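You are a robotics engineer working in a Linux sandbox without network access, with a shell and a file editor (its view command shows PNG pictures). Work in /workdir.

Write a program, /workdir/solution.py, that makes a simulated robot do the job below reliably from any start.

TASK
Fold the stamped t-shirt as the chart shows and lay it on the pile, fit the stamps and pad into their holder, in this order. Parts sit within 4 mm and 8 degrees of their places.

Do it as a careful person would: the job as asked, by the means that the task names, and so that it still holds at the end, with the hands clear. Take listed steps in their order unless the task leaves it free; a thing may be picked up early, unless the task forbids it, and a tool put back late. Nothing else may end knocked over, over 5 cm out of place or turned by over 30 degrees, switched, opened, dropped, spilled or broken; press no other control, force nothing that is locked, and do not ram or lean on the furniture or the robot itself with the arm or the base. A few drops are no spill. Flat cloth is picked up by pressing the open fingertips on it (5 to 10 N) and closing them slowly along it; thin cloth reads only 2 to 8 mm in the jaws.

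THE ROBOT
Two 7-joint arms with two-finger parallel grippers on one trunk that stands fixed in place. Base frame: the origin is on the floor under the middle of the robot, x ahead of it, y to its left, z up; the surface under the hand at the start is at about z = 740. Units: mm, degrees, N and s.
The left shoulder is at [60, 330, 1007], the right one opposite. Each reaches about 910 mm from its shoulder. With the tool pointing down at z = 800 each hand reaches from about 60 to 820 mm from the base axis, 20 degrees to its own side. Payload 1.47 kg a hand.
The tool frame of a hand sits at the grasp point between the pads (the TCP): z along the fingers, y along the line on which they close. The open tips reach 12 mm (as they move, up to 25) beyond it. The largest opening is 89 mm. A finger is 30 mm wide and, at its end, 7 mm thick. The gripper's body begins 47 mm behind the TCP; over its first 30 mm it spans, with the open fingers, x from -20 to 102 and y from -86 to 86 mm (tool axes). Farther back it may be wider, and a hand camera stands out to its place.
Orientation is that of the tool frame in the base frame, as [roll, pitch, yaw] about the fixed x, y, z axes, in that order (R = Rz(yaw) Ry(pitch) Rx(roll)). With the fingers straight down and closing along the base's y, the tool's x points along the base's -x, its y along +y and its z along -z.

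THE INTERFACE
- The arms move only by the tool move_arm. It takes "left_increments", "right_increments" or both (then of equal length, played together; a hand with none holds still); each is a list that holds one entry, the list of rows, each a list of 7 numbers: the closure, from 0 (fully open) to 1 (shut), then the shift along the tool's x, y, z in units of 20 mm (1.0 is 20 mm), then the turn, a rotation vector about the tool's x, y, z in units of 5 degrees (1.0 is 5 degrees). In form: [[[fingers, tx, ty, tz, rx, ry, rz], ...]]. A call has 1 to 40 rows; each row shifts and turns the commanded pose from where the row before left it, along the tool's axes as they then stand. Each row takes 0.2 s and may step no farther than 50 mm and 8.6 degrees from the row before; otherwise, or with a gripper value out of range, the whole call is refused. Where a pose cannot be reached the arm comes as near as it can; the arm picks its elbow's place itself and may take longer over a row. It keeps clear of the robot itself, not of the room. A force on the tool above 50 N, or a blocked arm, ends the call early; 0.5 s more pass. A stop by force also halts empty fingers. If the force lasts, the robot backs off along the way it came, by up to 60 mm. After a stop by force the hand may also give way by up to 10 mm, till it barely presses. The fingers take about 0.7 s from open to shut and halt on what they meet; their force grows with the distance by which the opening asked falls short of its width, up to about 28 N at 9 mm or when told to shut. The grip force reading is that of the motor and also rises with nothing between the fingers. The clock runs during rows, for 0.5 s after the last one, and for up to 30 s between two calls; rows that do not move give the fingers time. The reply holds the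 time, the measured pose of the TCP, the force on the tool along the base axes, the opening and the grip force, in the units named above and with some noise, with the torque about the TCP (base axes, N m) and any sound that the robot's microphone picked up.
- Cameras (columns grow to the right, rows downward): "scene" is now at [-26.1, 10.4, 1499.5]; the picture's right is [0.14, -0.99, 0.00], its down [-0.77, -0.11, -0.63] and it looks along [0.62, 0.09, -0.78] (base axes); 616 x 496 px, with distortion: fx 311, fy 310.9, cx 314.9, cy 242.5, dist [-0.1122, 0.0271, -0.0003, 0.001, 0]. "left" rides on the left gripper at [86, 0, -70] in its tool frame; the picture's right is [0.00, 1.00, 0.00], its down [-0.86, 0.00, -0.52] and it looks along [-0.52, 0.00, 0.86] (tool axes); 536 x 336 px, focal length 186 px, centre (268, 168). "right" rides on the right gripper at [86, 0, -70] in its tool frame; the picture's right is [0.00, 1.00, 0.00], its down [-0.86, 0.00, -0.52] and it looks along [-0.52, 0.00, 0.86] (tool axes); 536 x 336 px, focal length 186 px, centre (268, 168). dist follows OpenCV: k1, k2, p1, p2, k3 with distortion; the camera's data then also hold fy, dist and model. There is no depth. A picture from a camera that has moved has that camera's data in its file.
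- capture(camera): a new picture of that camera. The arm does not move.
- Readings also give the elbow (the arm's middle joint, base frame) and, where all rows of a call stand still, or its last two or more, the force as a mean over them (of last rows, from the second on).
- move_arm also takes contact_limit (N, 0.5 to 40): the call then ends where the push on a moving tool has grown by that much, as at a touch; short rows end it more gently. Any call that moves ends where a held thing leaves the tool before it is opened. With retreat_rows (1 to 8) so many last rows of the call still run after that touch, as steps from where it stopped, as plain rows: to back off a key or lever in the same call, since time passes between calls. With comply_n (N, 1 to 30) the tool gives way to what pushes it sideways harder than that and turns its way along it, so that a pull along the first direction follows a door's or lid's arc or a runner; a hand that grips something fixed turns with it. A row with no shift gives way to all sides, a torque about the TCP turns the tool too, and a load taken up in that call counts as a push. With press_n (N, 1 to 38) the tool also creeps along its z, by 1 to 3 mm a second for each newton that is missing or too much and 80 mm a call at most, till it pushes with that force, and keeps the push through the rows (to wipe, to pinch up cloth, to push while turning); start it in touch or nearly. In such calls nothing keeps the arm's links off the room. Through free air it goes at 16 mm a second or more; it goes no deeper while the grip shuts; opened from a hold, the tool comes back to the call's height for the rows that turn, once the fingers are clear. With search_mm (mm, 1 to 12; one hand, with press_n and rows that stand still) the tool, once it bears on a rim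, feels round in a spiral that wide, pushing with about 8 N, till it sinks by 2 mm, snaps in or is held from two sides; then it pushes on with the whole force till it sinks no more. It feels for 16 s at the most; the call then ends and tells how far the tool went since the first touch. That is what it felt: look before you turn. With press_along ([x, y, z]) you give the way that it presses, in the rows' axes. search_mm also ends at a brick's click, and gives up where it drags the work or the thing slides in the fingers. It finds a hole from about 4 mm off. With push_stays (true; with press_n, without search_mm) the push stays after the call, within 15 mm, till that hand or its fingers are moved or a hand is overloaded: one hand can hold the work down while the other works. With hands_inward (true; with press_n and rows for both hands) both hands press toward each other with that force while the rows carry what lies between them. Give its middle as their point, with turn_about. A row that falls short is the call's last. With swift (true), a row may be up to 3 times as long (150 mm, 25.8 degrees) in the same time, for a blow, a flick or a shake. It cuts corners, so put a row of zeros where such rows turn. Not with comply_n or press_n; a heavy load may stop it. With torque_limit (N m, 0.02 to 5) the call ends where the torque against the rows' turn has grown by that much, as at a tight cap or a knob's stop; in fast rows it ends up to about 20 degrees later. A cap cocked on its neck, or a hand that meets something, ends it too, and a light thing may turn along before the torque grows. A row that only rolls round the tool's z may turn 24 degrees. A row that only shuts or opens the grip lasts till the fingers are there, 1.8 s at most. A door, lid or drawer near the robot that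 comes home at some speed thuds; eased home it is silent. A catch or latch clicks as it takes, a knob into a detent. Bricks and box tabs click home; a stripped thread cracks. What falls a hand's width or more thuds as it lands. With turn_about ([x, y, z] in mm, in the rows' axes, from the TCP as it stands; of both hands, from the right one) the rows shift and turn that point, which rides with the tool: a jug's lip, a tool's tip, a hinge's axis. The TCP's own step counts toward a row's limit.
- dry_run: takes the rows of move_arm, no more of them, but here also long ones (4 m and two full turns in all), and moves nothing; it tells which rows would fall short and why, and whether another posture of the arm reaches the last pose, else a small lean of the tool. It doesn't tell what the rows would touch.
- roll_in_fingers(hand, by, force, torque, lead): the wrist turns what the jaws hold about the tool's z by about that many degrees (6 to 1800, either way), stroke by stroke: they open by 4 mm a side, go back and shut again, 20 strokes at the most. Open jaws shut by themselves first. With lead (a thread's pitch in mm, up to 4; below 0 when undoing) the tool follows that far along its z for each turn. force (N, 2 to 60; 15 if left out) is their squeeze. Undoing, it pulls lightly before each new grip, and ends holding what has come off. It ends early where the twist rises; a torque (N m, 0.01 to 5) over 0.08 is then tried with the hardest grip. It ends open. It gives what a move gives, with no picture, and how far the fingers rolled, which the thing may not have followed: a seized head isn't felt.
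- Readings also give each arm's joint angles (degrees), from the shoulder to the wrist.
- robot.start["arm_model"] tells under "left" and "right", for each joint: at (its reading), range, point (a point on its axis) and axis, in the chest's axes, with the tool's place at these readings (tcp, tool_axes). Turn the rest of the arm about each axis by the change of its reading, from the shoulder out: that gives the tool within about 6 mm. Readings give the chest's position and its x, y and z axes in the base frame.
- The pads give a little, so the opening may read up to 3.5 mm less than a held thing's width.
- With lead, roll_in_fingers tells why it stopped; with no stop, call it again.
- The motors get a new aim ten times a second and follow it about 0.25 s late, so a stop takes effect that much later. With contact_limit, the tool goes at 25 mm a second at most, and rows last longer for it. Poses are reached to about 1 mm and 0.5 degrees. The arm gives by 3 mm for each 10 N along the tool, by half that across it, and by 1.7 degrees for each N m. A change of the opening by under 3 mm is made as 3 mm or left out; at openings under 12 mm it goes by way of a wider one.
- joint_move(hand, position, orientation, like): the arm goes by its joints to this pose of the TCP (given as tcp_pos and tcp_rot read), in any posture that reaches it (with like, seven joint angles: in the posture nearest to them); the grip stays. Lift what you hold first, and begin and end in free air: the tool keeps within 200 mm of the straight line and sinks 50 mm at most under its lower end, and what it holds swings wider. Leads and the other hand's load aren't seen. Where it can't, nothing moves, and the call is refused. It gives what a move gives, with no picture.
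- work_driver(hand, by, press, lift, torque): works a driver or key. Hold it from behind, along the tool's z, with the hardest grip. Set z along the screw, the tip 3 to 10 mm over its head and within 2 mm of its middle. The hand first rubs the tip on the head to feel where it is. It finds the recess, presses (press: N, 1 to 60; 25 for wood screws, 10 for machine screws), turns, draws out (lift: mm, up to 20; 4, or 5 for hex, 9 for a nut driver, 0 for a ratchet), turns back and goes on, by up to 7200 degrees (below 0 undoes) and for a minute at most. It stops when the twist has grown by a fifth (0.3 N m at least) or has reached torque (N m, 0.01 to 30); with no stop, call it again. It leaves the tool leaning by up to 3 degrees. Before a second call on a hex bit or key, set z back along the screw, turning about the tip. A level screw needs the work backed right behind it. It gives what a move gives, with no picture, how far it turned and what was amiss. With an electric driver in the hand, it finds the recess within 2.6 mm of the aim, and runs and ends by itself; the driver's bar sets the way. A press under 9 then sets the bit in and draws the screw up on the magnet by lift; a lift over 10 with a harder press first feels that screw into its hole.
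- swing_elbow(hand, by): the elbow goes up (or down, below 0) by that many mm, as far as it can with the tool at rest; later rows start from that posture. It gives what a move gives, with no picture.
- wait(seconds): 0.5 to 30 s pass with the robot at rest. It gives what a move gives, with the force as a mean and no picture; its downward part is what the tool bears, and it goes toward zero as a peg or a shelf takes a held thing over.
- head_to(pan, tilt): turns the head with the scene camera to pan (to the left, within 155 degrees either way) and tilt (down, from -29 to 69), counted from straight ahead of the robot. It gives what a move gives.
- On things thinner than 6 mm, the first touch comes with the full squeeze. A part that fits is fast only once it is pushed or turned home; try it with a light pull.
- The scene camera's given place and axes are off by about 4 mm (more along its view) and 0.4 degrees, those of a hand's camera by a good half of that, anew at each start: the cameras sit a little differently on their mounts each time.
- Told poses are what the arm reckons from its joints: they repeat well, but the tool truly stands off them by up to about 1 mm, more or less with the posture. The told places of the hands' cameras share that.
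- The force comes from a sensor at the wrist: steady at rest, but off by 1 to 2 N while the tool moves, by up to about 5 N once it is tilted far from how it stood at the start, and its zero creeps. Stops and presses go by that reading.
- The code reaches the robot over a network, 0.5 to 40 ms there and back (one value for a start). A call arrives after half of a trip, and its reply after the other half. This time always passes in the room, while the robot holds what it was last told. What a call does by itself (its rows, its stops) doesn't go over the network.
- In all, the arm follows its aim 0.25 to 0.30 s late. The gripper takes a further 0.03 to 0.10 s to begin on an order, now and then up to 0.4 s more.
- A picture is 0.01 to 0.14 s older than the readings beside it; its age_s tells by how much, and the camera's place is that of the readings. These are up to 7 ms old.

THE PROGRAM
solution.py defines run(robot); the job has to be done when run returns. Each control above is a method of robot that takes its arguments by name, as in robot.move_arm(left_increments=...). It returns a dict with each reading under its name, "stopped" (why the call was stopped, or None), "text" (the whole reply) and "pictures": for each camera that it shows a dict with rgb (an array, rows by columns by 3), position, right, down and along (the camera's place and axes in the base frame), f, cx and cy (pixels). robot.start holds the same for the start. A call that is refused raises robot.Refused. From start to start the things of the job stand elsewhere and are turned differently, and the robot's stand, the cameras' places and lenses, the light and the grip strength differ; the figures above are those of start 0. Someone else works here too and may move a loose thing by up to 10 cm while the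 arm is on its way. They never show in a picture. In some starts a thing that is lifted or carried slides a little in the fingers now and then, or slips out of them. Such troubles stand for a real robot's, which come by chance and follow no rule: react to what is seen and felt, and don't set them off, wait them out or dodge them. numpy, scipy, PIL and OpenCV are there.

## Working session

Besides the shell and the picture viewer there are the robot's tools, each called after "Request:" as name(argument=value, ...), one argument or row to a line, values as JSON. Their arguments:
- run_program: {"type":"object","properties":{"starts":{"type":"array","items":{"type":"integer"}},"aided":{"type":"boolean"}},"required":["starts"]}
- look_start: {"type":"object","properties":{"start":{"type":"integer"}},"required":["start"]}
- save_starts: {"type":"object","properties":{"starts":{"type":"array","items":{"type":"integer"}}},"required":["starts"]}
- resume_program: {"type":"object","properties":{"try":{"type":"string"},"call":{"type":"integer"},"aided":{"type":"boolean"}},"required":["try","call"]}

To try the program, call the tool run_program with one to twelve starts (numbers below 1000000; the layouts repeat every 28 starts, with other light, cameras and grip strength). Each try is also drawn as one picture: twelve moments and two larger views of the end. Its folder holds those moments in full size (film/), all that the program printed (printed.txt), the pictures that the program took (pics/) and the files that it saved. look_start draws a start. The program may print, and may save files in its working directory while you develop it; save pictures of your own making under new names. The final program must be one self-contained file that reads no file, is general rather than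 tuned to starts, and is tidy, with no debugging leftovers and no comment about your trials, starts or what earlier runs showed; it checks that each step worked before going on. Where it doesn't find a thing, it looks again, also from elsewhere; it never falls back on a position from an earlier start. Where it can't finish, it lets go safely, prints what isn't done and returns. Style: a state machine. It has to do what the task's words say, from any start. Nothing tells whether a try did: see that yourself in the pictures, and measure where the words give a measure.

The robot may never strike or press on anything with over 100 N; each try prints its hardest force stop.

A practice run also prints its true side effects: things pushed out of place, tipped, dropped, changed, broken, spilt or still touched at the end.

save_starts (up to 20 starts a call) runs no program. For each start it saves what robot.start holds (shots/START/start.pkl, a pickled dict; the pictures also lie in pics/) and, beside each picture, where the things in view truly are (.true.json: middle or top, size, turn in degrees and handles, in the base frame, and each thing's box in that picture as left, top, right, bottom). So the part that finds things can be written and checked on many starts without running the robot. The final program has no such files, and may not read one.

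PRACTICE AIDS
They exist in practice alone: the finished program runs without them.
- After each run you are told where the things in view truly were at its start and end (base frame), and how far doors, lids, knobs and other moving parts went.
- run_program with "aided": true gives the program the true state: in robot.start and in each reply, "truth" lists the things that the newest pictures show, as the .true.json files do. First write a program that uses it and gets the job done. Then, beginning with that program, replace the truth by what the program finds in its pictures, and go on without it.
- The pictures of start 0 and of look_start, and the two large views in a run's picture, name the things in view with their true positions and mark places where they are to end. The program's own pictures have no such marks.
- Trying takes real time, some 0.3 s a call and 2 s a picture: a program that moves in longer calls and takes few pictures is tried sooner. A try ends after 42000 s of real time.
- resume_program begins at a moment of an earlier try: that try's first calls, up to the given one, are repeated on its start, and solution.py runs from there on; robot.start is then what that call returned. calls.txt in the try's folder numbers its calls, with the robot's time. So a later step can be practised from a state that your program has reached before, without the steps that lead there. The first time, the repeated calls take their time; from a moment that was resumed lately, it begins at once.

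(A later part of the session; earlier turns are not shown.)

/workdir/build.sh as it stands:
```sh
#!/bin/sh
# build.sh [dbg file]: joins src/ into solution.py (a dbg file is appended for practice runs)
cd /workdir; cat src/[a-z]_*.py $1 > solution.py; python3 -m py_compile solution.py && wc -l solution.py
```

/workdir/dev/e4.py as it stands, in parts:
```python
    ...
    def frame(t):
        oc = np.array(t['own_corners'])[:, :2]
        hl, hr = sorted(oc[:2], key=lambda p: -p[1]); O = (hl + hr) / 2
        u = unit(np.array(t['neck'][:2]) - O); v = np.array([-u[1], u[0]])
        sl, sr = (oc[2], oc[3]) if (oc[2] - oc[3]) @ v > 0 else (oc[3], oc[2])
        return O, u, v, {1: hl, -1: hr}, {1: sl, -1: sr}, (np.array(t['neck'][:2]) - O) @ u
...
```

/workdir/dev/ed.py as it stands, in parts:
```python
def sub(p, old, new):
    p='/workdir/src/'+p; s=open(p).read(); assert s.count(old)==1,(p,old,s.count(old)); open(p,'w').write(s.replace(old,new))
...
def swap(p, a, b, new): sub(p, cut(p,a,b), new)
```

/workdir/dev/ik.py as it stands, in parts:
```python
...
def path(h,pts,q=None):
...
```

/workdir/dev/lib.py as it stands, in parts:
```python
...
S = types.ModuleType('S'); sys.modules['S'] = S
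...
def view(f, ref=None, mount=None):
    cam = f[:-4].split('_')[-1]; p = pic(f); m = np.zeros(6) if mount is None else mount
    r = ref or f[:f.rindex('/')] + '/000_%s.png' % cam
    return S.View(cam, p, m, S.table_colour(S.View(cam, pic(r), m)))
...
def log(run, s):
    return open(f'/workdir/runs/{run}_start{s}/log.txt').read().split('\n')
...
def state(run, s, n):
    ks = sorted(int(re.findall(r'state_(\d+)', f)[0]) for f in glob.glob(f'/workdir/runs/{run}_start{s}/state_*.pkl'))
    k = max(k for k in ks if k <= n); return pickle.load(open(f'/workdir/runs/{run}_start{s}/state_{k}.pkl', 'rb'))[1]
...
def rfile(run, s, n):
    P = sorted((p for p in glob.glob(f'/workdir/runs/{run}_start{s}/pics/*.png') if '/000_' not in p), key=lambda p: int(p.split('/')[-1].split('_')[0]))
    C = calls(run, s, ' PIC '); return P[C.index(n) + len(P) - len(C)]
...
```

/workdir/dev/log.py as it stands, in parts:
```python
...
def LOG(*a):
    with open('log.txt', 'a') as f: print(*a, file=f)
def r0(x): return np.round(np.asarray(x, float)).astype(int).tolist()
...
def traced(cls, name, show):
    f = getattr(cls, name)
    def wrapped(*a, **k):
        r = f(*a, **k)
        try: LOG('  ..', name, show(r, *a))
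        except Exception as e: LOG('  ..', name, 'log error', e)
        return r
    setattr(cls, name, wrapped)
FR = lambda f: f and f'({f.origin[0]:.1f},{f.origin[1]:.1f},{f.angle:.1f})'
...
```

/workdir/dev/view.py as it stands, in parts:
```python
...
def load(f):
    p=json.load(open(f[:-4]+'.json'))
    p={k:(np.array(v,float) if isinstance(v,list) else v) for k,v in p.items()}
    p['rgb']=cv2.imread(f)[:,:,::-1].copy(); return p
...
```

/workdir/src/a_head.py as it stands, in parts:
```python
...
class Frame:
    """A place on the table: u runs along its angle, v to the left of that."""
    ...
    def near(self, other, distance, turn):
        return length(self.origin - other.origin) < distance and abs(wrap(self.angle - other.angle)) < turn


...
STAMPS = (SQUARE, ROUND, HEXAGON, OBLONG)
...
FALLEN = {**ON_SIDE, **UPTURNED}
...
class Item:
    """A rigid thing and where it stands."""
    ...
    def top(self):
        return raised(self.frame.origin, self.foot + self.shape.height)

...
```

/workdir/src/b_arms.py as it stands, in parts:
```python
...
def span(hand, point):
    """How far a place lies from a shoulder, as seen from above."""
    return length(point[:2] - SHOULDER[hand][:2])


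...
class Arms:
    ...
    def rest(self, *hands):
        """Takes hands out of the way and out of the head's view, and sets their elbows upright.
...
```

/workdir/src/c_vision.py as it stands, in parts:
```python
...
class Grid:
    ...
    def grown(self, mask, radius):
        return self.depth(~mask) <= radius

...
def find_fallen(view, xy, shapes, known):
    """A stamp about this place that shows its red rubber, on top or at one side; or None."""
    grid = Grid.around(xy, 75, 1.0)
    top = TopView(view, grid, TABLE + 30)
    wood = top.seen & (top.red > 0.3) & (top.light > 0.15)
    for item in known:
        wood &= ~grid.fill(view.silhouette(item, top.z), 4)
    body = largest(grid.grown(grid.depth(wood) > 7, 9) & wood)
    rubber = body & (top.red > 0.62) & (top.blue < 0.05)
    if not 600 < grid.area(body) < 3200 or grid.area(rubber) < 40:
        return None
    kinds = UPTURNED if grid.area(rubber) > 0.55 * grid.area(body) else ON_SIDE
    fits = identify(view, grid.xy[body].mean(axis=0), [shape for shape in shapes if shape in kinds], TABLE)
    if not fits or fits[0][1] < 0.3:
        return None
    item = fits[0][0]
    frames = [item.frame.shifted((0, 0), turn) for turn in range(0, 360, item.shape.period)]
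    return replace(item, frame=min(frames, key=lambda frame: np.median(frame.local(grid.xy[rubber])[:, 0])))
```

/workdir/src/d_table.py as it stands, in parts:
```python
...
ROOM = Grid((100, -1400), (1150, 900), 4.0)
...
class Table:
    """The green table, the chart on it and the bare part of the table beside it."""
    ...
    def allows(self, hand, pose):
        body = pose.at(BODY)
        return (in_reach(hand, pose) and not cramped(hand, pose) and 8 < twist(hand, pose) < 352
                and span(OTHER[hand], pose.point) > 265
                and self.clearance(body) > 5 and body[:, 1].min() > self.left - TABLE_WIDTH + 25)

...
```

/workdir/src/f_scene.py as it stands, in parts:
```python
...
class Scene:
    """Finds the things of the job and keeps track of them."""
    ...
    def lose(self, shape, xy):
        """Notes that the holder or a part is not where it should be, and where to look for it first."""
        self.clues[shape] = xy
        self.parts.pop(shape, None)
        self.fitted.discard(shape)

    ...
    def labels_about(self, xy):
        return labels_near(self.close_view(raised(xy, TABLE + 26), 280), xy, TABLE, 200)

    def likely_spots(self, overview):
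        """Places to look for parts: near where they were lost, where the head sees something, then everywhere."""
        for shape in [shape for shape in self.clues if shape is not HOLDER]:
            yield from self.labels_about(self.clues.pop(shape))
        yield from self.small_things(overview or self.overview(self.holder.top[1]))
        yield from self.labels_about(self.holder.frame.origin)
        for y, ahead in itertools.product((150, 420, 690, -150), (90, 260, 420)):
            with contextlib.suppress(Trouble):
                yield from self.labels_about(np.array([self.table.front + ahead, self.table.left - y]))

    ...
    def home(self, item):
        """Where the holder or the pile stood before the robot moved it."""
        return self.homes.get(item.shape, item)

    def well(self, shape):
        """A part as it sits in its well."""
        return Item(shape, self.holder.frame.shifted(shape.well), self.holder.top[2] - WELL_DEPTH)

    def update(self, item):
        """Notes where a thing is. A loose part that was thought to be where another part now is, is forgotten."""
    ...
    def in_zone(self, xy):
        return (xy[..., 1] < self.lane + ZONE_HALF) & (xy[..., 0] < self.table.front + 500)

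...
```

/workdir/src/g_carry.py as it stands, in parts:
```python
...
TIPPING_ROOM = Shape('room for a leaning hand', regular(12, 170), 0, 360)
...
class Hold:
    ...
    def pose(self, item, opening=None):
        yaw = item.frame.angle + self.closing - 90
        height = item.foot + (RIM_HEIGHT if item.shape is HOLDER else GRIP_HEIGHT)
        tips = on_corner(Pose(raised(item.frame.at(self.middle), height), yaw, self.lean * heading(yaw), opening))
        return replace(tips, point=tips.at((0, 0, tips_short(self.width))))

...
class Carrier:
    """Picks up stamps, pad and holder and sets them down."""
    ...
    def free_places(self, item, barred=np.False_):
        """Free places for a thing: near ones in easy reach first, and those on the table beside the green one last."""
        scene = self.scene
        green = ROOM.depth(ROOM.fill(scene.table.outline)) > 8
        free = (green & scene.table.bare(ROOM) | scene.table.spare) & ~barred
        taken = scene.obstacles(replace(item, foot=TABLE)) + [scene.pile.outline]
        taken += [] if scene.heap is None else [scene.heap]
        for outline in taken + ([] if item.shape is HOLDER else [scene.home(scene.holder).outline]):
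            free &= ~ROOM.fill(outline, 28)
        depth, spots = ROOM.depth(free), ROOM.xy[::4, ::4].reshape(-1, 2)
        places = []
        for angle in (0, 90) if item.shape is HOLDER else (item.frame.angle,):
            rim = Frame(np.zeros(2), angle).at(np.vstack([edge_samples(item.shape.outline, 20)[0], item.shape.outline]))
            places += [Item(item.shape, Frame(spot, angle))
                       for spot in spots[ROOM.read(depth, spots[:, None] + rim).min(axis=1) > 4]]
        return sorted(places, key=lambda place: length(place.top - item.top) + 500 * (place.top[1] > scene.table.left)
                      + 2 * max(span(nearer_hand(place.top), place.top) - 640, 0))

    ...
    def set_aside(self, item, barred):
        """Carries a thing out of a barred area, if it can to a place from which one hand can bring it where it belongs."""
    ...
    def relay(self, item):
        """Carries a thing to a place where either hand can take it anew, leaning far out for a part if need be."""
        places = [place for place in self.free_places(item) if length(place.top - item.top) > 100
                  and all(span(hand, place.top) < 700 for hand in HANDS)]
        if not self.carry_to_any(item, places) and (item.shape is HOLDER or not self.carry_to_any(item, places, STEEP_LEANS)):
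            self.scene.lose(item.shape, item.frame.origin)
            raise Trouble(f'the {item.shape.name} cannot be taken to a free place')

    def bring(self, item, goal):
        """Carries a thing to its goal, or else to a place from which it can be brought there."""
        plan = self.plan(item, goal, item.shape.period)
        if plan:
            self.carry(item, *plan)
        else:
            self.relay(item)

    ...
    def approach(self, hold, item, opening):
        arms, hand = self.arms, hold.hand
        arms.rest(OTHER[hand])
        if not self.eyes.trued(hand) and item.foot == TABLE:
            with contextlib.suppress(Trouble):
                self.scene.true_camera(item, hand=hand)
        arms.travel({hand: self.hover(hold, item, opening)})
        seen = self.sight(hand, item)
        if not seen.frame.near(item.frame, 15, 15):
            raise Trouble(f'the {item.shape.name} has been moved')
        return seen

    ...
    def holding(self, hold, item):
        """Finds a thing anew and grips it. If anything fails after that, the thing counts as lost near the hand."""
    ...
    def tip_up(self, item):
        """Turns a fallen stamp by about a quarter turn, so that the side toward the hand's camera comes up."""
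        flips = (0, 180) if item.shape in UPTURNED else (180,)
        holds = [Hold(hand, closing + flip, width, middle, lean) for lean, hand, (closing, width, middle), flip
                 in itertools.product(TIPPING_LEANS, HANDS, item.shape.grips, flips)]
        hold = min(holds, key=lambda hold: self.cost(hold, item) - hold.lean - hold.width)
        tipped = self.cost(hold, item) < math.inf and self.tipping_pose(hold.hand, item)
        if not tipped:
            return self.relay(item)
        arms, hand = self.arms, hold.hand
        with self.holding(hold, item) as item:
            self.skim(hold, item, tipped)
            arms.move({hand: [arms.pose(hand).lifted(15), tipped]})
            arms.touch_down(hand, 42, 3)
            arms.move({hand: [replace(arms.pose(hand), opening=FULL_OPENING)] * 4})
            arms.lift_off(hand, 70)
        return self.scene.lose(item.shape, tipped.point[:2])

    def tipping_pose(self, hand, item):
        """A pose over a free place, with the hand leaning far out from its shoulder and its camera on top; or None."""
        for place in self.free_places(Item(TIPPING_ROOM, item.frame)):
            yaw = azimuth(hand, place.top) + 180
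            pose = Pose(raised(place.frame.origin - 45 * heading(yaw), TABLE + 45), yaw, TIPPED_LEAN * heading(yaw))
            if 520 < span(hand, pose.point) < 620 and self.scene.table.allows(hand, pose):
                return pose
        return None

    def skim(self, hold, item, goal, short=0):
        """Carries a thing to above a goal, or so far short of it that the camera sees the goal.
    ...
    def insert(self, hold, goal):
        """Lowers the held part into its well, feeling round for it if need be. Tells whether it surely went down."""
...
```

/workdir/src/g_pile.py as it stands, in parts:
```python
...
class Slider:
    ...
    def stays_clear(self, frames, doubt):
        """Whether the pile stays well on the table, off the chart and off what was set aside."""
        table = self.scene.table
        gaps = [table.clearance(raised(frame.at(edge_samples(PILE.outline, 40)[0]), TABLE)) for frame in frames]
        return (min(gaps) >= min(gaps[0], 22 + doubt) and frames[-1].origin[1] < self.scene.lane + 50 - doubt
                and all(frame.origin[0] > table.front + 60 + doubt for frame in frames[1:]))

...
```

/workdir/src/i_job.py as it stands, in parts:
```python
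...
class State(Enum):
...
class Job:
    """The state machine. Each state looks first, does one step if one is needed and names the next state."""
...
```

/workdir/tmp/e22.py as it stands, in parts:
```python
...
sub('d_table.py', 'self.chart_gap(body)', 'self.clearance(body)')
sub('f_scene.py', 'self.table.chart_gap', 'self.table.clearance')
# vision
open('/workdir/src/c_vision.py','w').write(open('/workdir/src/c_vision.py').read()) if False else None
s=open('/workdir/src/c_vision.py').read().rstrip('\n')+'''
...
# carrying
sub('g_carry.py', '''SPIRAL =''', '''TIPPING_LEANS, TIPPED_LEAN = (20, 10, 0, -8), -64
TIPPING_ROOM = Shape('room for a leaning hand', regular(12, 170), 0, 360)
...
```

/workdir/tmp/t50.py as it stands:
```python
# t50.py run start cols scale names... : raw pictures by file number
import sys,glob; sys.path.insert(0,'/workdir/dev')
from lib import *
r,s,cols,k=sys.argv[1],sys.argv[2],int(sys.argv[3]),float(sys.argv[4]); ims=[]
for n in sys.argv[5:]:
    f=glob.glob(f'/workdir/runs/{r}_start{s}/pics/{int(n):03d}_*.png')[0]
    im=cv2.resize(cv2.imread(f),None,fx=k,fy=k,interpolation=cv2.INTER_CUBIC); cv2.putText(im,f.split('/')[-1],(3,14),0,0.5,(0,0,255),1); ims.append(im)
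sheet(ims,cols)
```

```bash
cd /workdir; for s in 610 608 605 603; do echo "=== $s"; sed -n '/## knock/,$p' runs/043_start$s/log.txt | grep -E "##|!!|identify|name_fallen \(|tipping_pose|touch_down<tip|END|name_part|STOP" | grep -v "lower<" | cut -c1-170 | uniq | head -60; done
```

```text
=== 610
## knock over hexagon stamp
  .. tipping_pose [673, 311, 785]
42 touch_down<tip_up<survey 11 t84 R261 l[652, 314, 775] j[-46, -6, 45] o38.8 F[0, -1, 0] STOP stopped in row 8 (left hand): the force on the tool changed by as much as w
  .. identify [('fallen hexagon stamp', np.float64(0.42))]
  .. name_fallen ('fallen hexagon stamp', 30, '(670.1,301.7,179.6)')
## upturn hexagon stamp
  .. tipping_pose [488, 13, 785]
67 touch_down<tip_up<survey 11 t128 R385 l[472, 25, 765] j[-30, 0, 27] o44.8 F[1, -2, 0] STOP stopped in row 10 (left hand): the force on the tool changed by as much as w
  .. identify [('upturned hexagon stamp', np.float64(0.66))]
  .. name_fallen ('upturned hexagon stamp', 28, '(484.1,15.5,203.6)')
## right upturned hexagon stamp
  .. tipping_pose [673, 311, 785]
90 touch_down<tip_up<survey 11 t170 R504 l[652, 312, 777] j[-38, -6, 36] o38.8 F[0, -2, 0] STOP stopped in row 7 (left hand): the force on the tool changed by as much as 
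  .. identify [('fallen hexagon stamp', np.float64(0.44))]
  .. name_fallen ('fallen hexagon stamp', 30, '(672.0,324.2,-1.7)')
## right fallen hexagon stamp
  .. tipping_pose [488, 13, 785]
115 touch_down<tip_up<survey 11 t214 R619 l[471, 25, 767] j[-24, 0, 21] o44.8 F[0, -2, 0] STOP stopped in row 10 (left hand): the force on the tool changed by as much as 
  .. name_part hexagon(486.7,12.6,23.0)
## now ['ink pad', 'round stamp', 'oblong stamp', 'square stamp', 'hexagon stamp']
## knock over oblong stamp
  .. tipping_pose [488, 13, 785]
142 touch_down<tip_up<survey 11 t268 R775 l[471, 26, 767] j[14, 0, -12] o50.0 F[0, -1, 1] STOP stopped in row 9 (left hand): the force on the tool changed by as much as w
  .. identify [('fallen oblong stamp', np.float64(0.59)), ('fallen oblong stamp', np.float64(0.45))]
  .. name_fallen ('fallen oblong stamp', 28, '(487.2,12.3,144.5)')
## right fallen oblong stamp
  .. tipping_pose [431, 156, 785]
164 holding<tip_up<survey 1 t306 R910 r[482, 22, 790] j[28, -49, -64] o68.4 F[-1, 0, 2] STOP stopped in row 1 (right hand): the force on the tool changed by as much as wa
!! TROUBLE stopped in row 1 (right hand): the force on the tool changed by as much as was asked; the commanded pose now lies on the row's line, as far along as the tool g
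  .. identify [('fallen oblong stamp', np.float64(0.56)), ('fallen oblong stamp', np.float64(0.38))]
  .. name_fallen ('fallen oblong stamp', 28, '(493.6,68.3,150.4)')
== END t 318.7 real 955
=== 608
## knock over round stamp
  .. tipping_pose [673, 397, 785]
40 touch_down<tip_up<survey 11 t83 R267 l[652, 394, 771] j[126, 175, -133] o40.0 F[-1, 0, 1] STOP stopped in row 9 (left hand): the force on the tool changed by as much a
  .. identify [('fallen round stamp', np.float64(0.43))]
  .. name_fallen ('fallen round stamp', 30, '(672.4,398.3,188.5)')
## right fallen round stamp
  .. tipping_pose [673, 397, 785]
81 touch_down<tip_up<survey 11 t158 R487 l[652, 395, 766] j[-2, 0, 2] o40.0 F[-1, 0, 0] STOP stopped in row 10 (left hand): the force on the tool changed by as much as wa
  .. name_part round(669.9,395.4,-32.3)
## now ['hexagon stamp', 'oblong stamp', 'ink pad', 'square stamp', 'round stamp']
## knock over square stamp
  .. tipping_pose [656, 432, 785]
111 touch_down<tip_up<survey 11 t222 R674 l[636, 428, 772] j[4, 1, -3] o36.8 F[-1, 0, 1] STOP stopped in row 8 (left hand): the force on the tool changed by as much as wa
  .. identify [('fallen square stamp', np.float64(0.6))]
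  .. name_fallen ('fallen square stamp', 37, '(656.0,431.8,190.6)')
## upturn square stamp
  .. tipping_pose None
## right fallen square stamp
  .. tipping_pose [673, 380, 785]
150 touch_down<tip_up<survey 11 t286 R903 l[651, 378, 773] j[-28, -4, 25] o36.8 F[-1, 0, 0] STOP stopped in row 8 (left hand): the force on the tool changed by as much as
  .. identify [('upturned square stamp', np.float64(0.62))]
  .. name_fallen ('upturned square stamp', 28, '(671.0,378.9,184.8)')
## right upturned square stamp
  .. tipping_pose None
## right upturned square stamp
  .. tipping_pose [673, 397, 785]
189 touch_down<tip_up<survey 11 t354 R1235 l[652, 395, 772] j[15, 2, -14] o36.8 F[-1, 0, 0] STOP stopped in row 8 (left hand): the force on the tool changed by as much as
  .. identify [('fallen square stamp', np.float64(0.6))]
  .. name_fallen ('fallen square stamp', 37, '(674.3,396.8,7.9)')
## now ['hexagon stamp', 'oblong stamp', 'ink pad', 'round stamp', 'fallen square stamp']
== END t 371.4 real 1303
=== 605
## knock over hexagon stamp
  .. tipping_pose [541, 555, 785]
42 touch_down<tip_up<survey 11 t93 R289 l[522, 545, 773] j[-38, -2, 35] o38.9 F[0, 0, 1] STOP stopped in row 8 (left hand): the force on the tool changed by as much as wa
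## knock over oblong stamp
  .. tipping_pose [557, 555, 785]
97 touch_down<tip_up<survey 11 t187 R542 l[538, 546, 788] j[-32, -3, 27] o50.0 F[0, -1, 0] STOP stopped in row 4 (left hand): the force on the tool changed by as much as 
== END t 253.3 real 701
=== 603
## knock over hexagon stamp
  .. tipping_pose [593, 380, 785]
38 touch_down<tip_up<survey 11 t70 R226 l[572, 378, 778] j[113, 176, -81] o38.9 F[1, 2, 1] 
  .. identify [('fallen hexagon stamp', np.float64(0.4))]
  .. name_fallen ('fallen hexagon stamp', 30, '(587.9,389.6,185.8)')
## upturn hexagon stamp
  .. tipping_pose [625, 397, 785]
60 touch_down<tip_up<survey 11 t103 R322 l[604, 395, 764] j[-32, -1, 29] o44.8 F[1, 2, 2] STOP stopped in row 10 (left hand): the force on the tool changed by as much as 
  .. identify [('upturned hexagon stamp', np.float64(0.59))]
  .. name_fallen ('upturned hexagon stamp', 28, '(620.7,394.6,185.8)')
## right upturned hexagon stamp
  .. tipping_pose [673, 397, 785]
81 touch_down<tip_up<survey 11 t138 R425 l[652, 396, 774] j[-9, -1, 8] o38.9 F[1, 2, 2] STOP stopped in row 8 (left hand): the force on the tool changed by as much as was
  .. identify [('fallen hexagon stamp', np.float64(0.4))]
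  .. name_fallen ('fallen hexagon stamp', 30, '(672.5,385.4,9.9)')
## right fallen hexagon stamp
  .. tipping_pose [625, 276, 785]
101 touch_down<tip_up<survey 11 t165 R500 l[604, 277, 766] j[-23, -2, 21] o44.8 F[1, 2, 2] STOP stopped in row 10 (left hand): the force on the tool changed by as much as
  .. name_part hexagon(621.9,273.8,-5.8)
## now ['round stamp', 'oblong stamp', 'square stamp', 'ink pad', 'hexagon stamp']
## knock over oblong stamp
  .. tipping_pose [576, 223, 785]
130 touch_down<tip_up<survey 11 t224 R672 l[556, 228, 764] j[-19, 0, 16] o50.1 F[1, 2, 2] STOP stopped in row 10 (left hand): the force on the tool changed by as much as 
  .. identify [('fallen oblong stamp', np.float64(0.53)), ('fallen oblong stamp', np.float64(0.38))]
  .. name_fallen ('fallen oblong stamp', 28, '(579.8,221.5,168.5)')
## right fallen oblong stamp
  .. tipping_pose [382, -797, 785]
170 touch_down<tip_up<survey 11 t331 R1111 r[371, -782, 769] j[25, 2, -22] o50.1 F[1, 0, 0] STOP stopped in row 9 (right hand): the force on the tool changed by as much a
  .. name_part oblong(383.4,-801.0,-55.5)
## now ['round stamp', 'square stamp', 'ink pad', 'hexagon stamp', 'oblong stamp']
== END t 412.0 real 1491
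```

```bash
cd /workdir; sed -n '/## knock over round/,/## right/p' runs/043_start608/log.txt | cut -c1-130 | head -32; sed -n '/## knock over hex/,/## upturn/p' runs/043_start603/log.txt | cut -c1-130 | head -24; python - <<'E'
import sys; sys.path.insert(0,'/workdir/dev')
from lib import *
for f in sorted(glob.glob('/workdir/runs/043_start605/pics/*left.png')):
    p=json.load(open(f[:-4]+'.json'))
    if np.linalg.norm(np.array(p['position'][:2])-[520,570])<130: print(f[-12:],p['position'])
E
```

```text
## knock over round stamp
  .. tipping_pose [673, 397, 785]
31 travel<approach<holding<tip_up 6 t50 R148 l[362, 79, 851] j[151, -22, -53] o57.9 F[0, 0, 0] 
32 sight<approach<holding<tip_up PIC left
  .. sight round(354.8,65.0,-25.9)
33 holding<tip_up<survey 3 t54 R157 l[351, 58, 801] j[151, -19, -50] o57.9 F[0, 0, 0] 
34 holding<tip_up<survey 1 t56 R162 l[351, 57, 778] j[151, -17, -51] o57.9 F[0, 0, 0] 
35 grip<holding<tip_up<survey 1 t58 R168 l[351, 57, 778] j[151, -17, -51] o40.0 F[0, 0, 0] 
36 skim<tip_up<survey 16 t67 R203 l[506, 132, 809] j[142, 7, -46] o40.0 F[0, 0, 0] 
37 skim<tip_up<survey 14 t76 R236 l[633, 284, 786] j[140, 26, -29] o40.0 F[0, 0, 0] 
38 skim<tip_up<survey 8 t78 R244 l[680, 398, 787] j[138, 36, -14] o40.0 F[0, 0, 0] 
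39 tip_up<survey 12 t81 R258 l[651, 395, 797] j[124, 172, -135] o40.0 F[-1, 0, 0] 
40 touch_down<tip_up<survey 11 t83 R267 l[652, 394, 771] j[126, 175, -133] o40.0 F[-1, 0, 1] STOP stopped in row 9 (left hand): th
41 tip_up<survey 4 t85 R271 l[652, 394, 771] j[126, 174, -133] o88.3 F[-1, 0, 0] 
42 lift_off<tip_up<survey 5 t87 R275 l[651, 395, 842] j[119, 166, -133] o88.3 F[-1, 0, 0] 
43 travel<close_view<labels_about<likely_spots 6 t89 R283 l[660, 396, 966] j[124, 32, -18] o88.3 F[-1, 0, 0] 
44 close_view<labels_about<likely_spots<find_parts PIC left
45 travel<rest<overview<likely_spots 11 t92 R291 l[171, 730, 903] j[75, 27, -21] o88.3 F[-1, 0, 0] 
46 unroll<rest<overview<likely_spots joint_move t95 R298 l[170, 730, 903] j[-4, 0, 0] o88.3 F[-1, 0, 0] 
47 look_toward<overview<likely_spots<find_parts head_to t96 R300 
48 look_toward<overview<likely_spots<find_parts PIC scene
49 travel<close_view<find_parts<find_lost 10 t99 R307 l[478, 320, 860] j[30, 1, -1] o88.3 F[0, 0, 0] 
50 close_view<find_parts<find_lost<survey PIC left
  .. name_fallen None
51 travel<close_view<find_parts<find_lost 3 t100 R311 l[432, 311, 860] j[35, 9, -7] o88.3 F[-1, 0, 0] 
52 close_view<find_parts<find_lost<survey PIC left
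  .. name_fallen None
53 travel<close_view<find_parts<find_lost 3 t101 R314 l[462, 370, 860] j[31, 3, -3] o88.3 F[0, 0, 0] 
54 close_view<find_parts<find_lost<survey PIC left
  .. name_fallen None
55 travel<close_view<find_parts<find_lost 5 t103 R319 l[640, 400, 860] j[26, -16, 10] o88.3 F[-1, 0, 0] 
56 close_view<find_parts<find_lost<survey PIC left
## knock over hexagon stamp
  .. tipping_pose [593, 380, 785]
29 travel<approach<holding<tip_up 4 t46 R135 l[274, 371, 850] j[143, -46, -36] o56.8 F[0, 1, 1] 
30 sight<approach<holding<tip_up PIC left
  .. sight hexagon(277.1,359.3,13.3)
31 holding<tip_up<survey 3 t49 R144 l[279, 352, 801] j[138, -49, -31] o56.8 F[0, 1, 1] 
32 holding<tip_up<survey 1 t51 R148 l[279, 351, 778] j[134, -52, -28] o56.8 F[0, 0, 1] 
33 grip<holding<tip_up<survey 1 t52 R151 l[279, 351, 778] j[134, -52, -28] o38.9 F[0, 1, 1] 
34 skim<tip_up<survey 3 t53 R156 l[306, 355, 788] j[133, -44, -28] o38.9 F[0, 0, 0] 
35 skim<tip_up<survey 16 t63 R193 l[521, 375, 788] j[135, 20, -33] o38.9 F[0, 0, 0] 
36 skim<tip_up<survey 6 t64 R201 l[601, 381, 788] j[138, 30, -18] o38.9 F[0, 0, -1] 
37 tip_up<survey 12 t68 R219 l[572, 378, 795] j[115, 175, -129] o38.9 F[1, 2, 1] 
38 touch_down<tip_up<survey 11 t70 R226 l[572, 378, 778] j[113, 176, -81] o38.9 F[1, 2, 1] 
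  .. ['left hand out of reach, approached as far as the arm can: row 5 (row 5: joint 5 at its end (1 is at the shoulder); short by
39 tip_up<survey 4 t73 R233 l[572, 378, 780] j[113, 175, -81] o88.5 F[1, 2, 1] 
40 lift_off<tip_up<survey 5 t74 R237 l[573, 378, 850] j[102, 162, -77] o88.5 F[1, 2, 1] 
41 travel<close_view<labels_about<likely_spots 6 t77 R243 l[579, 378, 966] j[76, 66, -41] o88.5 F[0, 0, 0] 
42 close_view<labels_about<likely_spots<find_parts PIC left
43 travel<rest<overview<likely_spots 10 t80 R253 l[171, 730, 904] j[75, 63, -46] o88.5 F[0, 0, 0] 
44 unroll<rest<overview<likely_spots joint_move t83 R262 l[170, 730, 904] j[-1, 0, 1] o88.5 F[0, 0, 0] 
45 look_toward<overview<likely_spots<find_parts head_to t85 R265 
46 look_toward<overview<likely_spots<find_parts PIC scene
47 travel<close_view<find_parts<find_lost 9 t87 R272 l[396, 314, 860] j[32, 14, -10] o88.5 F[0, 0, 0] 
48 close_view<find_parts<find_lost<survey PIC left
060_left.png [607.2, 585.5, 1037.8]
104_left.png [510.4, 585.9, 1035.9]
126_left.png [622.9, 584.8, 1037.0]
165_left.png [509.2, 585.0, 1037.6]
```

View /workdir/runs/043_start608/film.png

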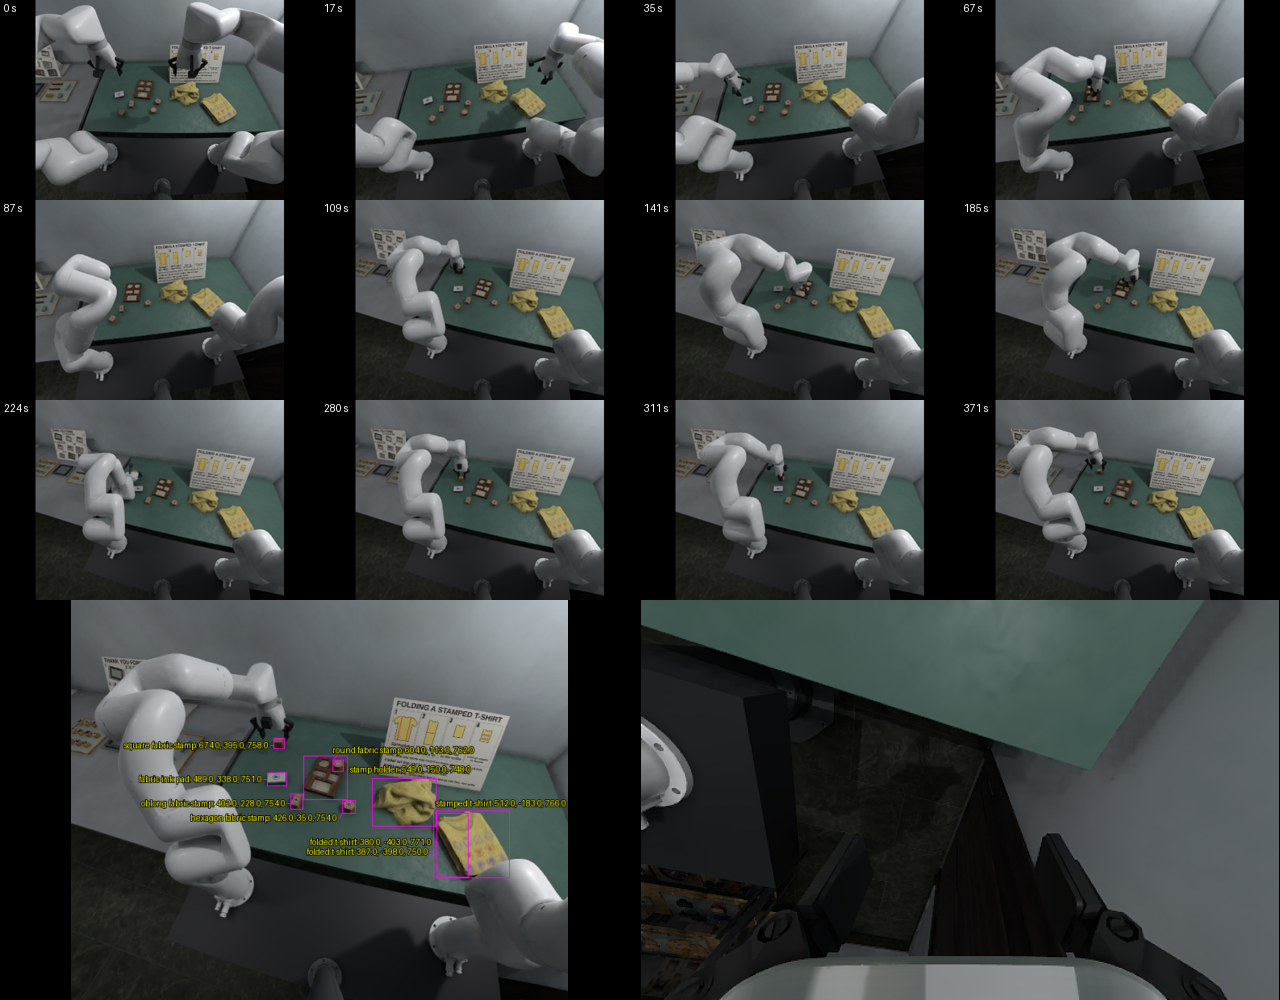

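```bash
cd /workdir && cat > tmp/e23.py <<'E'
import sys; sys.path.insert(0,'/workdir/dev')
from ed import *
sub('c_vision.py', "wood = top.seen & (top.red > 0.3) & (top.light > 0.15)", "wood = top.seen & (top.light > 0.15) & ((top.red > 0.3) & (top.blue < -0.08) | (top.red > 0.5))")
sub('f_scene.py', '''            yield from self.labels_about(self.clues.pop(shape))
''', '''            clue = self.clues.pop(shape)
            yield from [*self.labels_about(clue), clue]
''')
sub('g_carry.py', '''        arms, hand = self.arms, hold.hand
        with self.holding(hold, item) as item:
            self.skim(hold, item, tipped)
''', '''        arms, hand = self.arms, hold.hand
        arms.rest(*HANDS)
        with self.holding(hold, item) as item:
            self.skim(hold, item, tipped)
''')
swap('g_carry.py', '''        if not tipped:
''', '''        arms, hand = self.arms, hold.hand
        arms.rest''', '''        if not tipped:
            self.relay(item)
            return
''')
sub('g_carry.py', "        return self.scene.lose(item.shape, tipped.point[:2])", "        self.scene.lose(item.shape, tipped.point[:2])")
swap('g_carry.py', "        for place in self.free_places(Item(TIPPING_ROOM", "            yaw = azimuth", '''        table = self.scene.table
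        for place in self.free_places(Item(TIPPING_ROOM, item.frame), ROOM.xy[..., 1] > table.left):
''')
sub('g_carry.py', "if 520 < span(hand, pose.point) < 620 and self.scene.table.allows(hand, pose):", "if 520 < span(hand, pose.point) < 660 and table.allows(hand, pose):")
E
python tmp/e23.py; cat > tmp/t55.py <<'E'
import sys; sys.path.insert(0,'/workdir/dev')
from lib import *
for f,xy,st in (('043_start605/pics/104_left',(504,603),S.HEXAGON),('043_start605/pics/165_left',(504,603),S.HEXAGON),('043_start605/pics/165_left',(520,535),S.OBLONG),('043_start605/pics/126_left',(520,535),S.OBLONG)):
    v=view(f'/workdir/runs/{f}.png'); r=S.find_fallen(v,np.array(xy,float),[s for s,t in S.FALLEN.items() if t is st],[])
    print(f,r and (r.shape.name,r.shape.height,r.frame))
for run in ('610','608','603'):
    L=log('043',run)
    for k,l in enumerate(L):
        if 'name_fallen (' in l:
            n=int([x for x in L[:k] if ' PIC ' in x][-1].split()[0]); name=l.split("'")[1]; x,y,a=map(float,re.findall(r"'\((.*)\)'",l)[0].split(','))
            f=rfile('043',run,n); v=view(f); st=[t for s,t in S.FALLEN.items() if s.name==name][0]
            r=S.find_fallen(v,np.array([x+5,y-4]),[s for s,t in S.FALLEN.items() if t is st],[]); r2=S.find_fallen(v,np.array([x+5,y-4]),list(S.FALLEN),[])
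            print(run,n,name,(x,y,a),r and (r.shape.name==name,r.frame.origin.round(),round(r.frame.angle)),r2 and r2.shape.name)
E
python tmp/t55.py | cut -c1-170; sed -n '/def tip_up/,/def skim/p' src/g_carry.py
```

```text
043_start605/pics/104_left ('fallen hexagon stamp', 30, Frame(origin=array([534.77385286, 564.32253149]), angle=np.float64(202.97233567228068)))
043_start605/pics/165_left ('fallen hexagon stamp', 30, Frame(origin=array([502.72496996, 601.77715583]), angle=np.float64(221.72124742558356)))
043_start605/pics/165_left ('upturned oblong stamp', 28, Frame(origin=array([517.99337261, 535.61199424]), angle=np.float64(211.5)))
043_start605/pics/126_left ('upturned oblong stamp', 28, Frame(origin=array([520.31705769, 535.16479565]), angle=np.float64(211.29702735672876)))
610 57 fallen hexagon stamp (670.1, 301.7, 179.6) (True, array([672., 301.]), 180) fallen round stamp
610 80 upturned hexagon stamp (484.1, 15.5, 203.6) (True, array([485.,  14.]), 204) upturned hexagon stamp
610 105 fallen hexagon stamp (672.0, 324.2, -1.7) (True, array([674., 324.]), 0) fallen oblong stamp
610 155 fallen oblong stamp (487.2, 12.3, 144.5) (True, array([488.,  11.]), 144) fallen oblong stamp
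610 171 fallen oblong stamp (493.6, 68.3, 150.4) (True, array([495.,  67.]), 150) fallen oblong stamp
608 56 fallen round stamp (672.4, 398.3, 188.5) (True, array([673., 398.]), 188) fallen square stamp
608 126 fallen square stamp (656.0, 431.8, 190.6) (True, array([656., 432.]), 190) fallen square stamp
608 164 upturned square stamp (671.0, 378.9, 184.8) (True, array([671., 379.]), 185) upturned square stamp
608 202 fallen square stamp (674.3, 396.8, 7.9) (True, array([674., 397.]), 8) fallen square stamp
603 52 fallen hexagon stamp (587.9, 389.6, 185.8) (True, array([584., 389.]), 186) fallen round stamp
603 72 upturned hexagon stamp (620.7, 394.6, 185.8) (True, array([617., 394.]), 186) upturned hexagon stamp
603 93 fallen hexagon stamp (672.5, 385.4, 9.9) (True, array([669., 385.]), 11) fallen round stamp
603 139 fallen oblong stamp (579.8, 221.5, 168.5) (True, array([576., 222.]), 169) fallen oblong stamp
    def tip_up(self, item):
        """Turns a fallen stamp by about a quarter turn, so that the side toward the hand's camera comes up."""
        flips = (0, 180) if item.shape in UPTURNED else (180,)
        holds = [Hold(hand, closing + flip, width, middle, lean) for lean, hand, (closing, width, middle), flip
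                 in itertools.product(TIPPING_LEANS, HANDS, item.shape.grips, flips)]
        hold = min(holds, key=lambda hold: self.cost(hold, item) - hold.lean - hold.width)
        tipped = self.cost(hold, item) < math.inf and self.tipping_pose(hold.hand, item)
        if not tipped:
            self.relay(item)
            return
        arms, hand = self.arms, hold.hand
        arms.rest(*HANDS)
        with self.holding(hold, item) as item:
            self.skim(hold, item, tipped)
            arms.move({hand: [arms.pose(hand).lifted(15), tipped]})
            arms.touch_down(hand, 42, 3)
            arms.move({hand: [replace(arms.pose(hand), opening=FULL_OPENING)] * 4})
            arms.lift_off(hand, 70)
        self.scene.lose(item.shape, tipped.point[:2])

    def tipping_pose(self, hand, item):
        """A pose over a free place, with the hand leaning far out from its shoulder and its camera on top; or None."""
        table = self.scene.table
        for place in self.free_places(Item(TIPPING_ROOM, item.frame), ROOM.xy[..., 1] > table.left):
            yaw = azimuth(hand, place.top) + 180
            pose = Pose(raised(place.frame.origin - 45 * heading(yaw), TABLE + 45), yaw, TIPPED_LEAN * heading(yaw))
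            if 520 < span(hand, pose.point) < 660 and table.allows(hand, pose):
                return pose
        return None

    def skim(self, hold, item, goal, short=0):
```

```bash
cd /workdir && python tmp/t50.py 043 605 2 1.3 104 165; cat > tmp/t56.py <<'E'
import sys; sys.path.insert(0,'/workdir/dev')
from lib import *
from multiprocessing import Pool
from dataclasses import replace
def job(d):
    s=int(d.split('start')[1])
    ks=sorted(int(re.findall(r'state_(\d+)',f)[0]) for f in glob.glob(d+'/state_*.pkl'))
    name,st=pickle.load(open(f'{d}/state_{ks[1]}.pkl','rb'))
    if name!='CLEAR': return
    shapes={x.name:x for x in (*S.PARTS,S.HOLDER,S.PILE)}; item=lambda i:S.Item(shapes[i[0]],S.Frame(i[1],i[2]),i[3])
    sc=S.Scene(None,None); t=st['table']; sc.table=S.Table(t[0],t[1],t[2],S.Frame(*t[3]),t[4],np.unpackbits(t[5])[:S.ROOM.shape[0]*S.ROOM.shape[1]].reshape(S.ROOM.shape)>0)
    sc.lane,sc.heap,sc.holder,sc.pile=st['lane'],st['heap'],item(st['holder']),item(st['pile']); sc.parts={i.shape:i for i in map(item,st['parts'])}
    c=S.Carrier(None,None,sc); out=[]
    def carry(it,hold,goal):
        if it.shape is S.HOLDER: sc.homes.setdefault(S.HOLDER,it)
        if goal.foot>S.TABLE: sc.fitted.add(it.shape)
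        sc.update(goal); out.append(f"{it.shape.name[:2]}{'*' if goal.top[1]>t[1] else ''}{hold.hand[0]}"+(f'{S.span(hold.hand,goal.top):.0f}' if goal.foot==S.TABLE else ''))
    c.carry=carry
    try:
        for _ in range(10):
            th=[i for i in (sc.holder,*sc.parts.values()) if sc.in_zone(i.outline).any()]
            if not th: break
            c.set_aside(th[0],S.ROOM.grown(sc.in_zone(S.ROOM.xy),8))
        out.append('|'); sc.heap=None
        for _ in range(4):
            if sc.holder.frame.near(sc.home(sc.holder).frame,15,8): break
            c.bring(sc.holder,sc.home(sc.holder))
        out.append('tip:'+''.join(h[0] for h in S.HANDS if c.tipping_pose(h,sc.parts[S.OBLONG])))
        for _ in range(10):
            lo=[i for x,i in sc.parts.items() if x not in sc.fitted]
            if not lo: break
            c.bring(lo[0],sc.well(lo[0].shape))
        out.append(str(len(sc.fitted)))
    except S.Trouble as e: out.append('!!'+str(e))
    return f'{s%28} {s} '+' '.join(out)
ds={}
for d in sorted(glob.glob('/workdir/runs/0[34][0-3]_start*')):
    if d.split('/')[-1][:3] in ('031','032','033','040'): ds[int(d.split('start')[1])%28]=d
with Pool(4) as p: print(*p.map(job,[ds[k] for k in sorted(ds)]),sep='\n')
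E
nproc; time python tmp/t56.py | cut -c1-170
```

```text
2multiprocessing.pool.RemoteTraceback: 
"""
Traceback (most recent call last):
  File "/workdir/tmp/t56.py", line 28, in job
    out.append('tip:'+''.join(h[0] for h in S.HANDS if c.tipping_pose(h,sc.parts[S.OBLONG])))
                      ~~~~~~~^^^^^^^^^^^^^^^^^^^^^^^^^^^^^^^^^^^^^^^^^^^^^^^^^^^^^^^^^^^^^^^
  File "/workdir/tmp/t56.py", line 28, in <genexpr>
    out.append('tip:'+''.join(h[0] for h in S.HANDS if c.tipping_pose(h,sc.parts[S.OBLONG])))
                                                                        ~~~~~~~~^^^^^^^^^^
KeyError: Shape(name='oblong stamp', outline=array([[ 14., -25.],
       [ 14.,  25.],
       [-14.,  25.],
       [-14., -25.]]), height=28, period=180, grips=((0.0, 28, (0, 0)), (90.0, 50, (0, 0))), well=(0.3, -27.5))
"""

The above exception was the direct cause of the following exception:

Traceback (most recent call last):
  File "/workdir/tmp/t56.py", line 39, in <module>
    with Pool(4) as p: print(*p.map(job,[ds[k] for k in sorted(ds)]),sep='\n')
                              ~~~~~^^^^^^^^^^^^^^^^^^^^^^^^^^^^^^^^^
KeyError: Shape(name='oblong stamp', outline=array([[ 14., -25.],
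       [ 14.,  25.],
       [-14.,  25.],
       [-14., -25.]]), height=28, period=180, grips=((0.0, 28, (0, 0)), (90.0, 50, (0, 0))), well=(0.3, -27.5))

real	0m8.888s
user	0m16.485s
sys	0m0.285s
```

View /workdir/tmp/a.png

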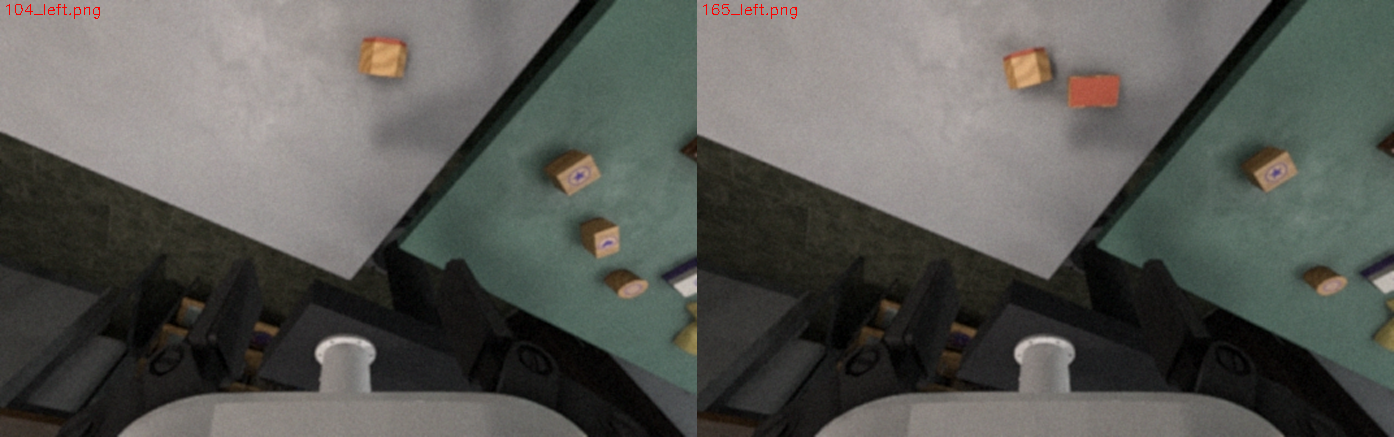

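```bash
cd /workdir && sed -i 's/sc.parts\[S.OBLONG\]/list(sc.parts.values())[0]/; s/Pool(4)/Pool(2)/' tmp/t56.py && time python tmp/t56.py | cut -c1-170
```

```text
0 588 hol633 hel488 rol363 inl463 obl397 sql483 | hol675 tip:lr hel rol inl obl sql 5
1 589 hol553 sql313 inl318 hel233 obl278 | hol592 tip:lr sql inl hel rol obl 5
2 590 hol601 hel456 inl344 obl447 sql528 | hol599 tip:lr hel rol inl obl sql 5
3 591 hol633 inl476 hel397 ob*l574 ro*l500 | hol656 tip:lr inl hel sql obl rol 5
4 592 ho*r717 in*l540 ro*l271 sq*l624 he*l616 ob*l353 | hor632 tip:lr inl ror sql576 sqr hel576 her obl403 obr 5
5 593 hol353 her657 | hol517 tip:lr sql her rol inl obl 5
6 594 hol617 obr703 rol424 inl350 sql463 | hol647 tip:lr obl rol hel inl sql 5
7 595 ho*r720 sq*r589 in*r667 ob*l328 he*r765 ro*l393 | hor662 tip:lr sqr inr obr her ror 5
8 596 hol586 sql376 obl350 | hol496 tip:lr hel sql inl obl rol 5
9 597 hol633 rol479 her673 sqr692 | hol670 tip:lr rol hel obl sql inl 5
10 598 hol601 obl378 sql379 in*l415 her649 | hol651 tip:lr obl sql inl rol hel 5
11 599 hol664 obl429 rol354 hel344 | hol689 tip:lr obl inl rol sql hel 5
12 572 hol617 inl376 hel216 rol284 | hol583 tip:lr sql inl hel obl rol 5
13 573 ho*l544 her690 obl344 sql424 | hol635 tip:r hel obl sql inl rol 5
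14 574 ho*l632 sql463 inr708 obl488 her642 rol558 | hol699 tip:lr sql inl obl hel rol 5
15 519 hol521 rol291 obl376 sql272 | hol528 tip:lr rol obl sql inl hel 5
16 548 hol585 hel440 sql377 rol444 obl250 | hol599 tip:lr hel sql rol obl inl 5
17 577 hol649 obl413 inl409 ror665 he*l372 | hol690 tip:lr obl inl rol sql hel 5
18 550 hol617 sql448 her642 | hol626 tip:lr sql inl hel rol 4
19 523 ho*l599 sql424 rol600 obl328 inl696 hel488 | hol585 tip:lr sql rol obl inl hel 5
20 580 hol589 hel345 obl266 inl426 rol186 sql286 | hol520 tip:lr hel obl inl rol sql 5
21 525 hol619 sql316 obl402 | hol502 tip:lr sql hel obl inl rol 5
22 554 hol633 inl490 her673 obl360 | hol721 tip:lr inl hel ror obl sql 5
23 527 hol632 sql398 obl328 | hol619 tip:lr inl sql obl rol hel 5
24 584 ho*r721 sq*l282 ro*l561 ob*l264 he*l640 in*l365 | hor644 tip:lr sqr rol obl360 obr hel576 her inl425 inr 5
25 585 ho*l632 inl429 her665 obl524 ror700 sql584 | hol759 tip:lr inl her obl ror sql 5
26 586 hol601 inl424 obl328 sql350 hel234 rol271 | hol607 tip:lr inl obl sql hel rol 5
27 587 ho*l634 sq*l456 ob*l376 in*l447 he*l315 ro*l381 | hol758 tip:lr sql obl inl her rol 5
real	0m9.496s
user	0m16.076s
sys	0m0.207s
```

```bash
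cd /workdir && python tmp/t56.py > tmp/new.txt; cp src/g_carry.py tmp/g_carry.keep; sed -i 's/+ 2 \* max(span(nearer_hand(place.top), place.top) - 640, 0))/+ 0)/; s/+ 500 \* (place.top\[1\]/+ 400 * (place.top[1]/' src/g_carry.py; python tmp/t56.py > tmp/old.txt; cp tmp/g_carry.keep src/g_carry.py; diff tmp/old.txt tmp/new.txt | grep '^[<>]' | sort -k2,2n -s | cut -c1-110
```

```text
< 0 588 hol665 hel504 rol363 inl463 obl397 sql424 | hol675 tip:lr hel rol inl obl sql 5
> 0 588 hol633 hel488 rol363 inl463 obl397 sql483 | hol675 tip:lr hel rol inl obl sql 5
< 3 591 hol649 inl490 hel395 ob*l574 ro*l500 | hol656 tip:lr inl hel sql obl rol 5
> 3 591 hol633 inl476 hel397 ob*l574 ro*l500 | hol656 tip:lr inl hel sql obl rol 5
< 4 592 ho*r717 in*l540 ro*l271 sq*l624 he*l701 ob*l616 | hor632 tip:lr inl ror sql576 sqr hel576 her obl576 o
> 4 592 ho*r717 in*l540 ro*l271 sq*l624 he*l616 ob*l353 | hor632 tip:lr inl ror sql576 sqr hel576 her obl403 o
< 7 595 ho*r720 sq*r589 in*r667 ob*l328 he*r765 ro*l692 | hor662 tip:lr sqr inr obr her rol681 ror 5
> 7 595 ho*r720 sq*r589 in*r667 ob*l328 he*r765 ro*l393 | hor662 tip:lr sqr inr obr her ror 5
< 11 599 hol697 obl429 rol354 hel344 | hol689 tip:lr obl inl rol sql hel 5
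> 11 599 hol664 obl429 rol354 hel344 | hol689 tip:lr obl inl rol sql hel 5
< 14 574 ho*l648 sql463 inr708 obl488 her642 rol558 | hol699 tip:lr sql inl obl hel rol 5
> 14 574 ho*l632 sql463 inr708 obl488 her642 rol558 | hol699 tip:lr sql inl obl hel rol 5
< 20 580 hol724 hel345 obl266 inl426 rol186 sql286 | hol520 tip:lr hel obl inl rol sql 5
> 20 580 hol589 hel345 obl266 inl426 rol186 sql286 | hol520 tip:lr hel obl inl rol sql 5
< 21 525 hol619 sql316 obl722 | hol502 tip:lr sql hel obl inl rol 5
> 21 525 hol619 sql316 obl402 | hol502 tip:lr sql hel obl inl rol 5
< 22 554 hol665 inl508 her673 obl360 | hol721 tip:lr inl hel ror obl sql 5
> 22 554 hol633 inl490 her673 obl360 | hol721 tip:lr inl hel ror obl sql 5
< 23 527 hol665 sql398 obl328 | hol619 tip:lr inl sql obl rol hel 5
> 23 527 hol632 sql398 obl328 | hol619 tip:lr inl sql obl rol hel 5
< 27 587 ho*l650 sq*l456 ob*l376 in*l447 he*l315 ro*l381 | hol758 tip:lr sql obl inl her rol 5
> 27 587 ho*l634 sq*l456 ob*l376 in*l447 he*l315 ro*l381 | hol758 tip:lr sql obl inl her rol 5
```

```bash
cd /workdir && cat > dev/x8.py <<'E'

MOST = {'FIT': 16}
traced(Scene, 'name_fallen', lambda r, *a: r and (r.shape.name, r.shape.height, FR(r.frame)))
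traced(Carrier, 'tipping_pose', lambda r, *a: r and r0(r.point))
_clear = Job.clear
def clear(self):
    s = _clear(self)
    return State.RETURN_HOLDER if s is State.OPEN_OUT else s
Job.clear = clear
_survey = Job.survey
def survey(self):
    s = _survey(self); sc = self.scene; stamp = STAMPS[int(sc.table.left) // 4 % 4]
    LOG('## knock over', stamp.name)
    with contextlib.suppress(Trouble): self.carrier.tip_up(sc.parts[stamp])
    return s
Job.survey = survey
E
./build.sh "dev/log.py dev/x8.py"
```

```text
2363 solution.py
```

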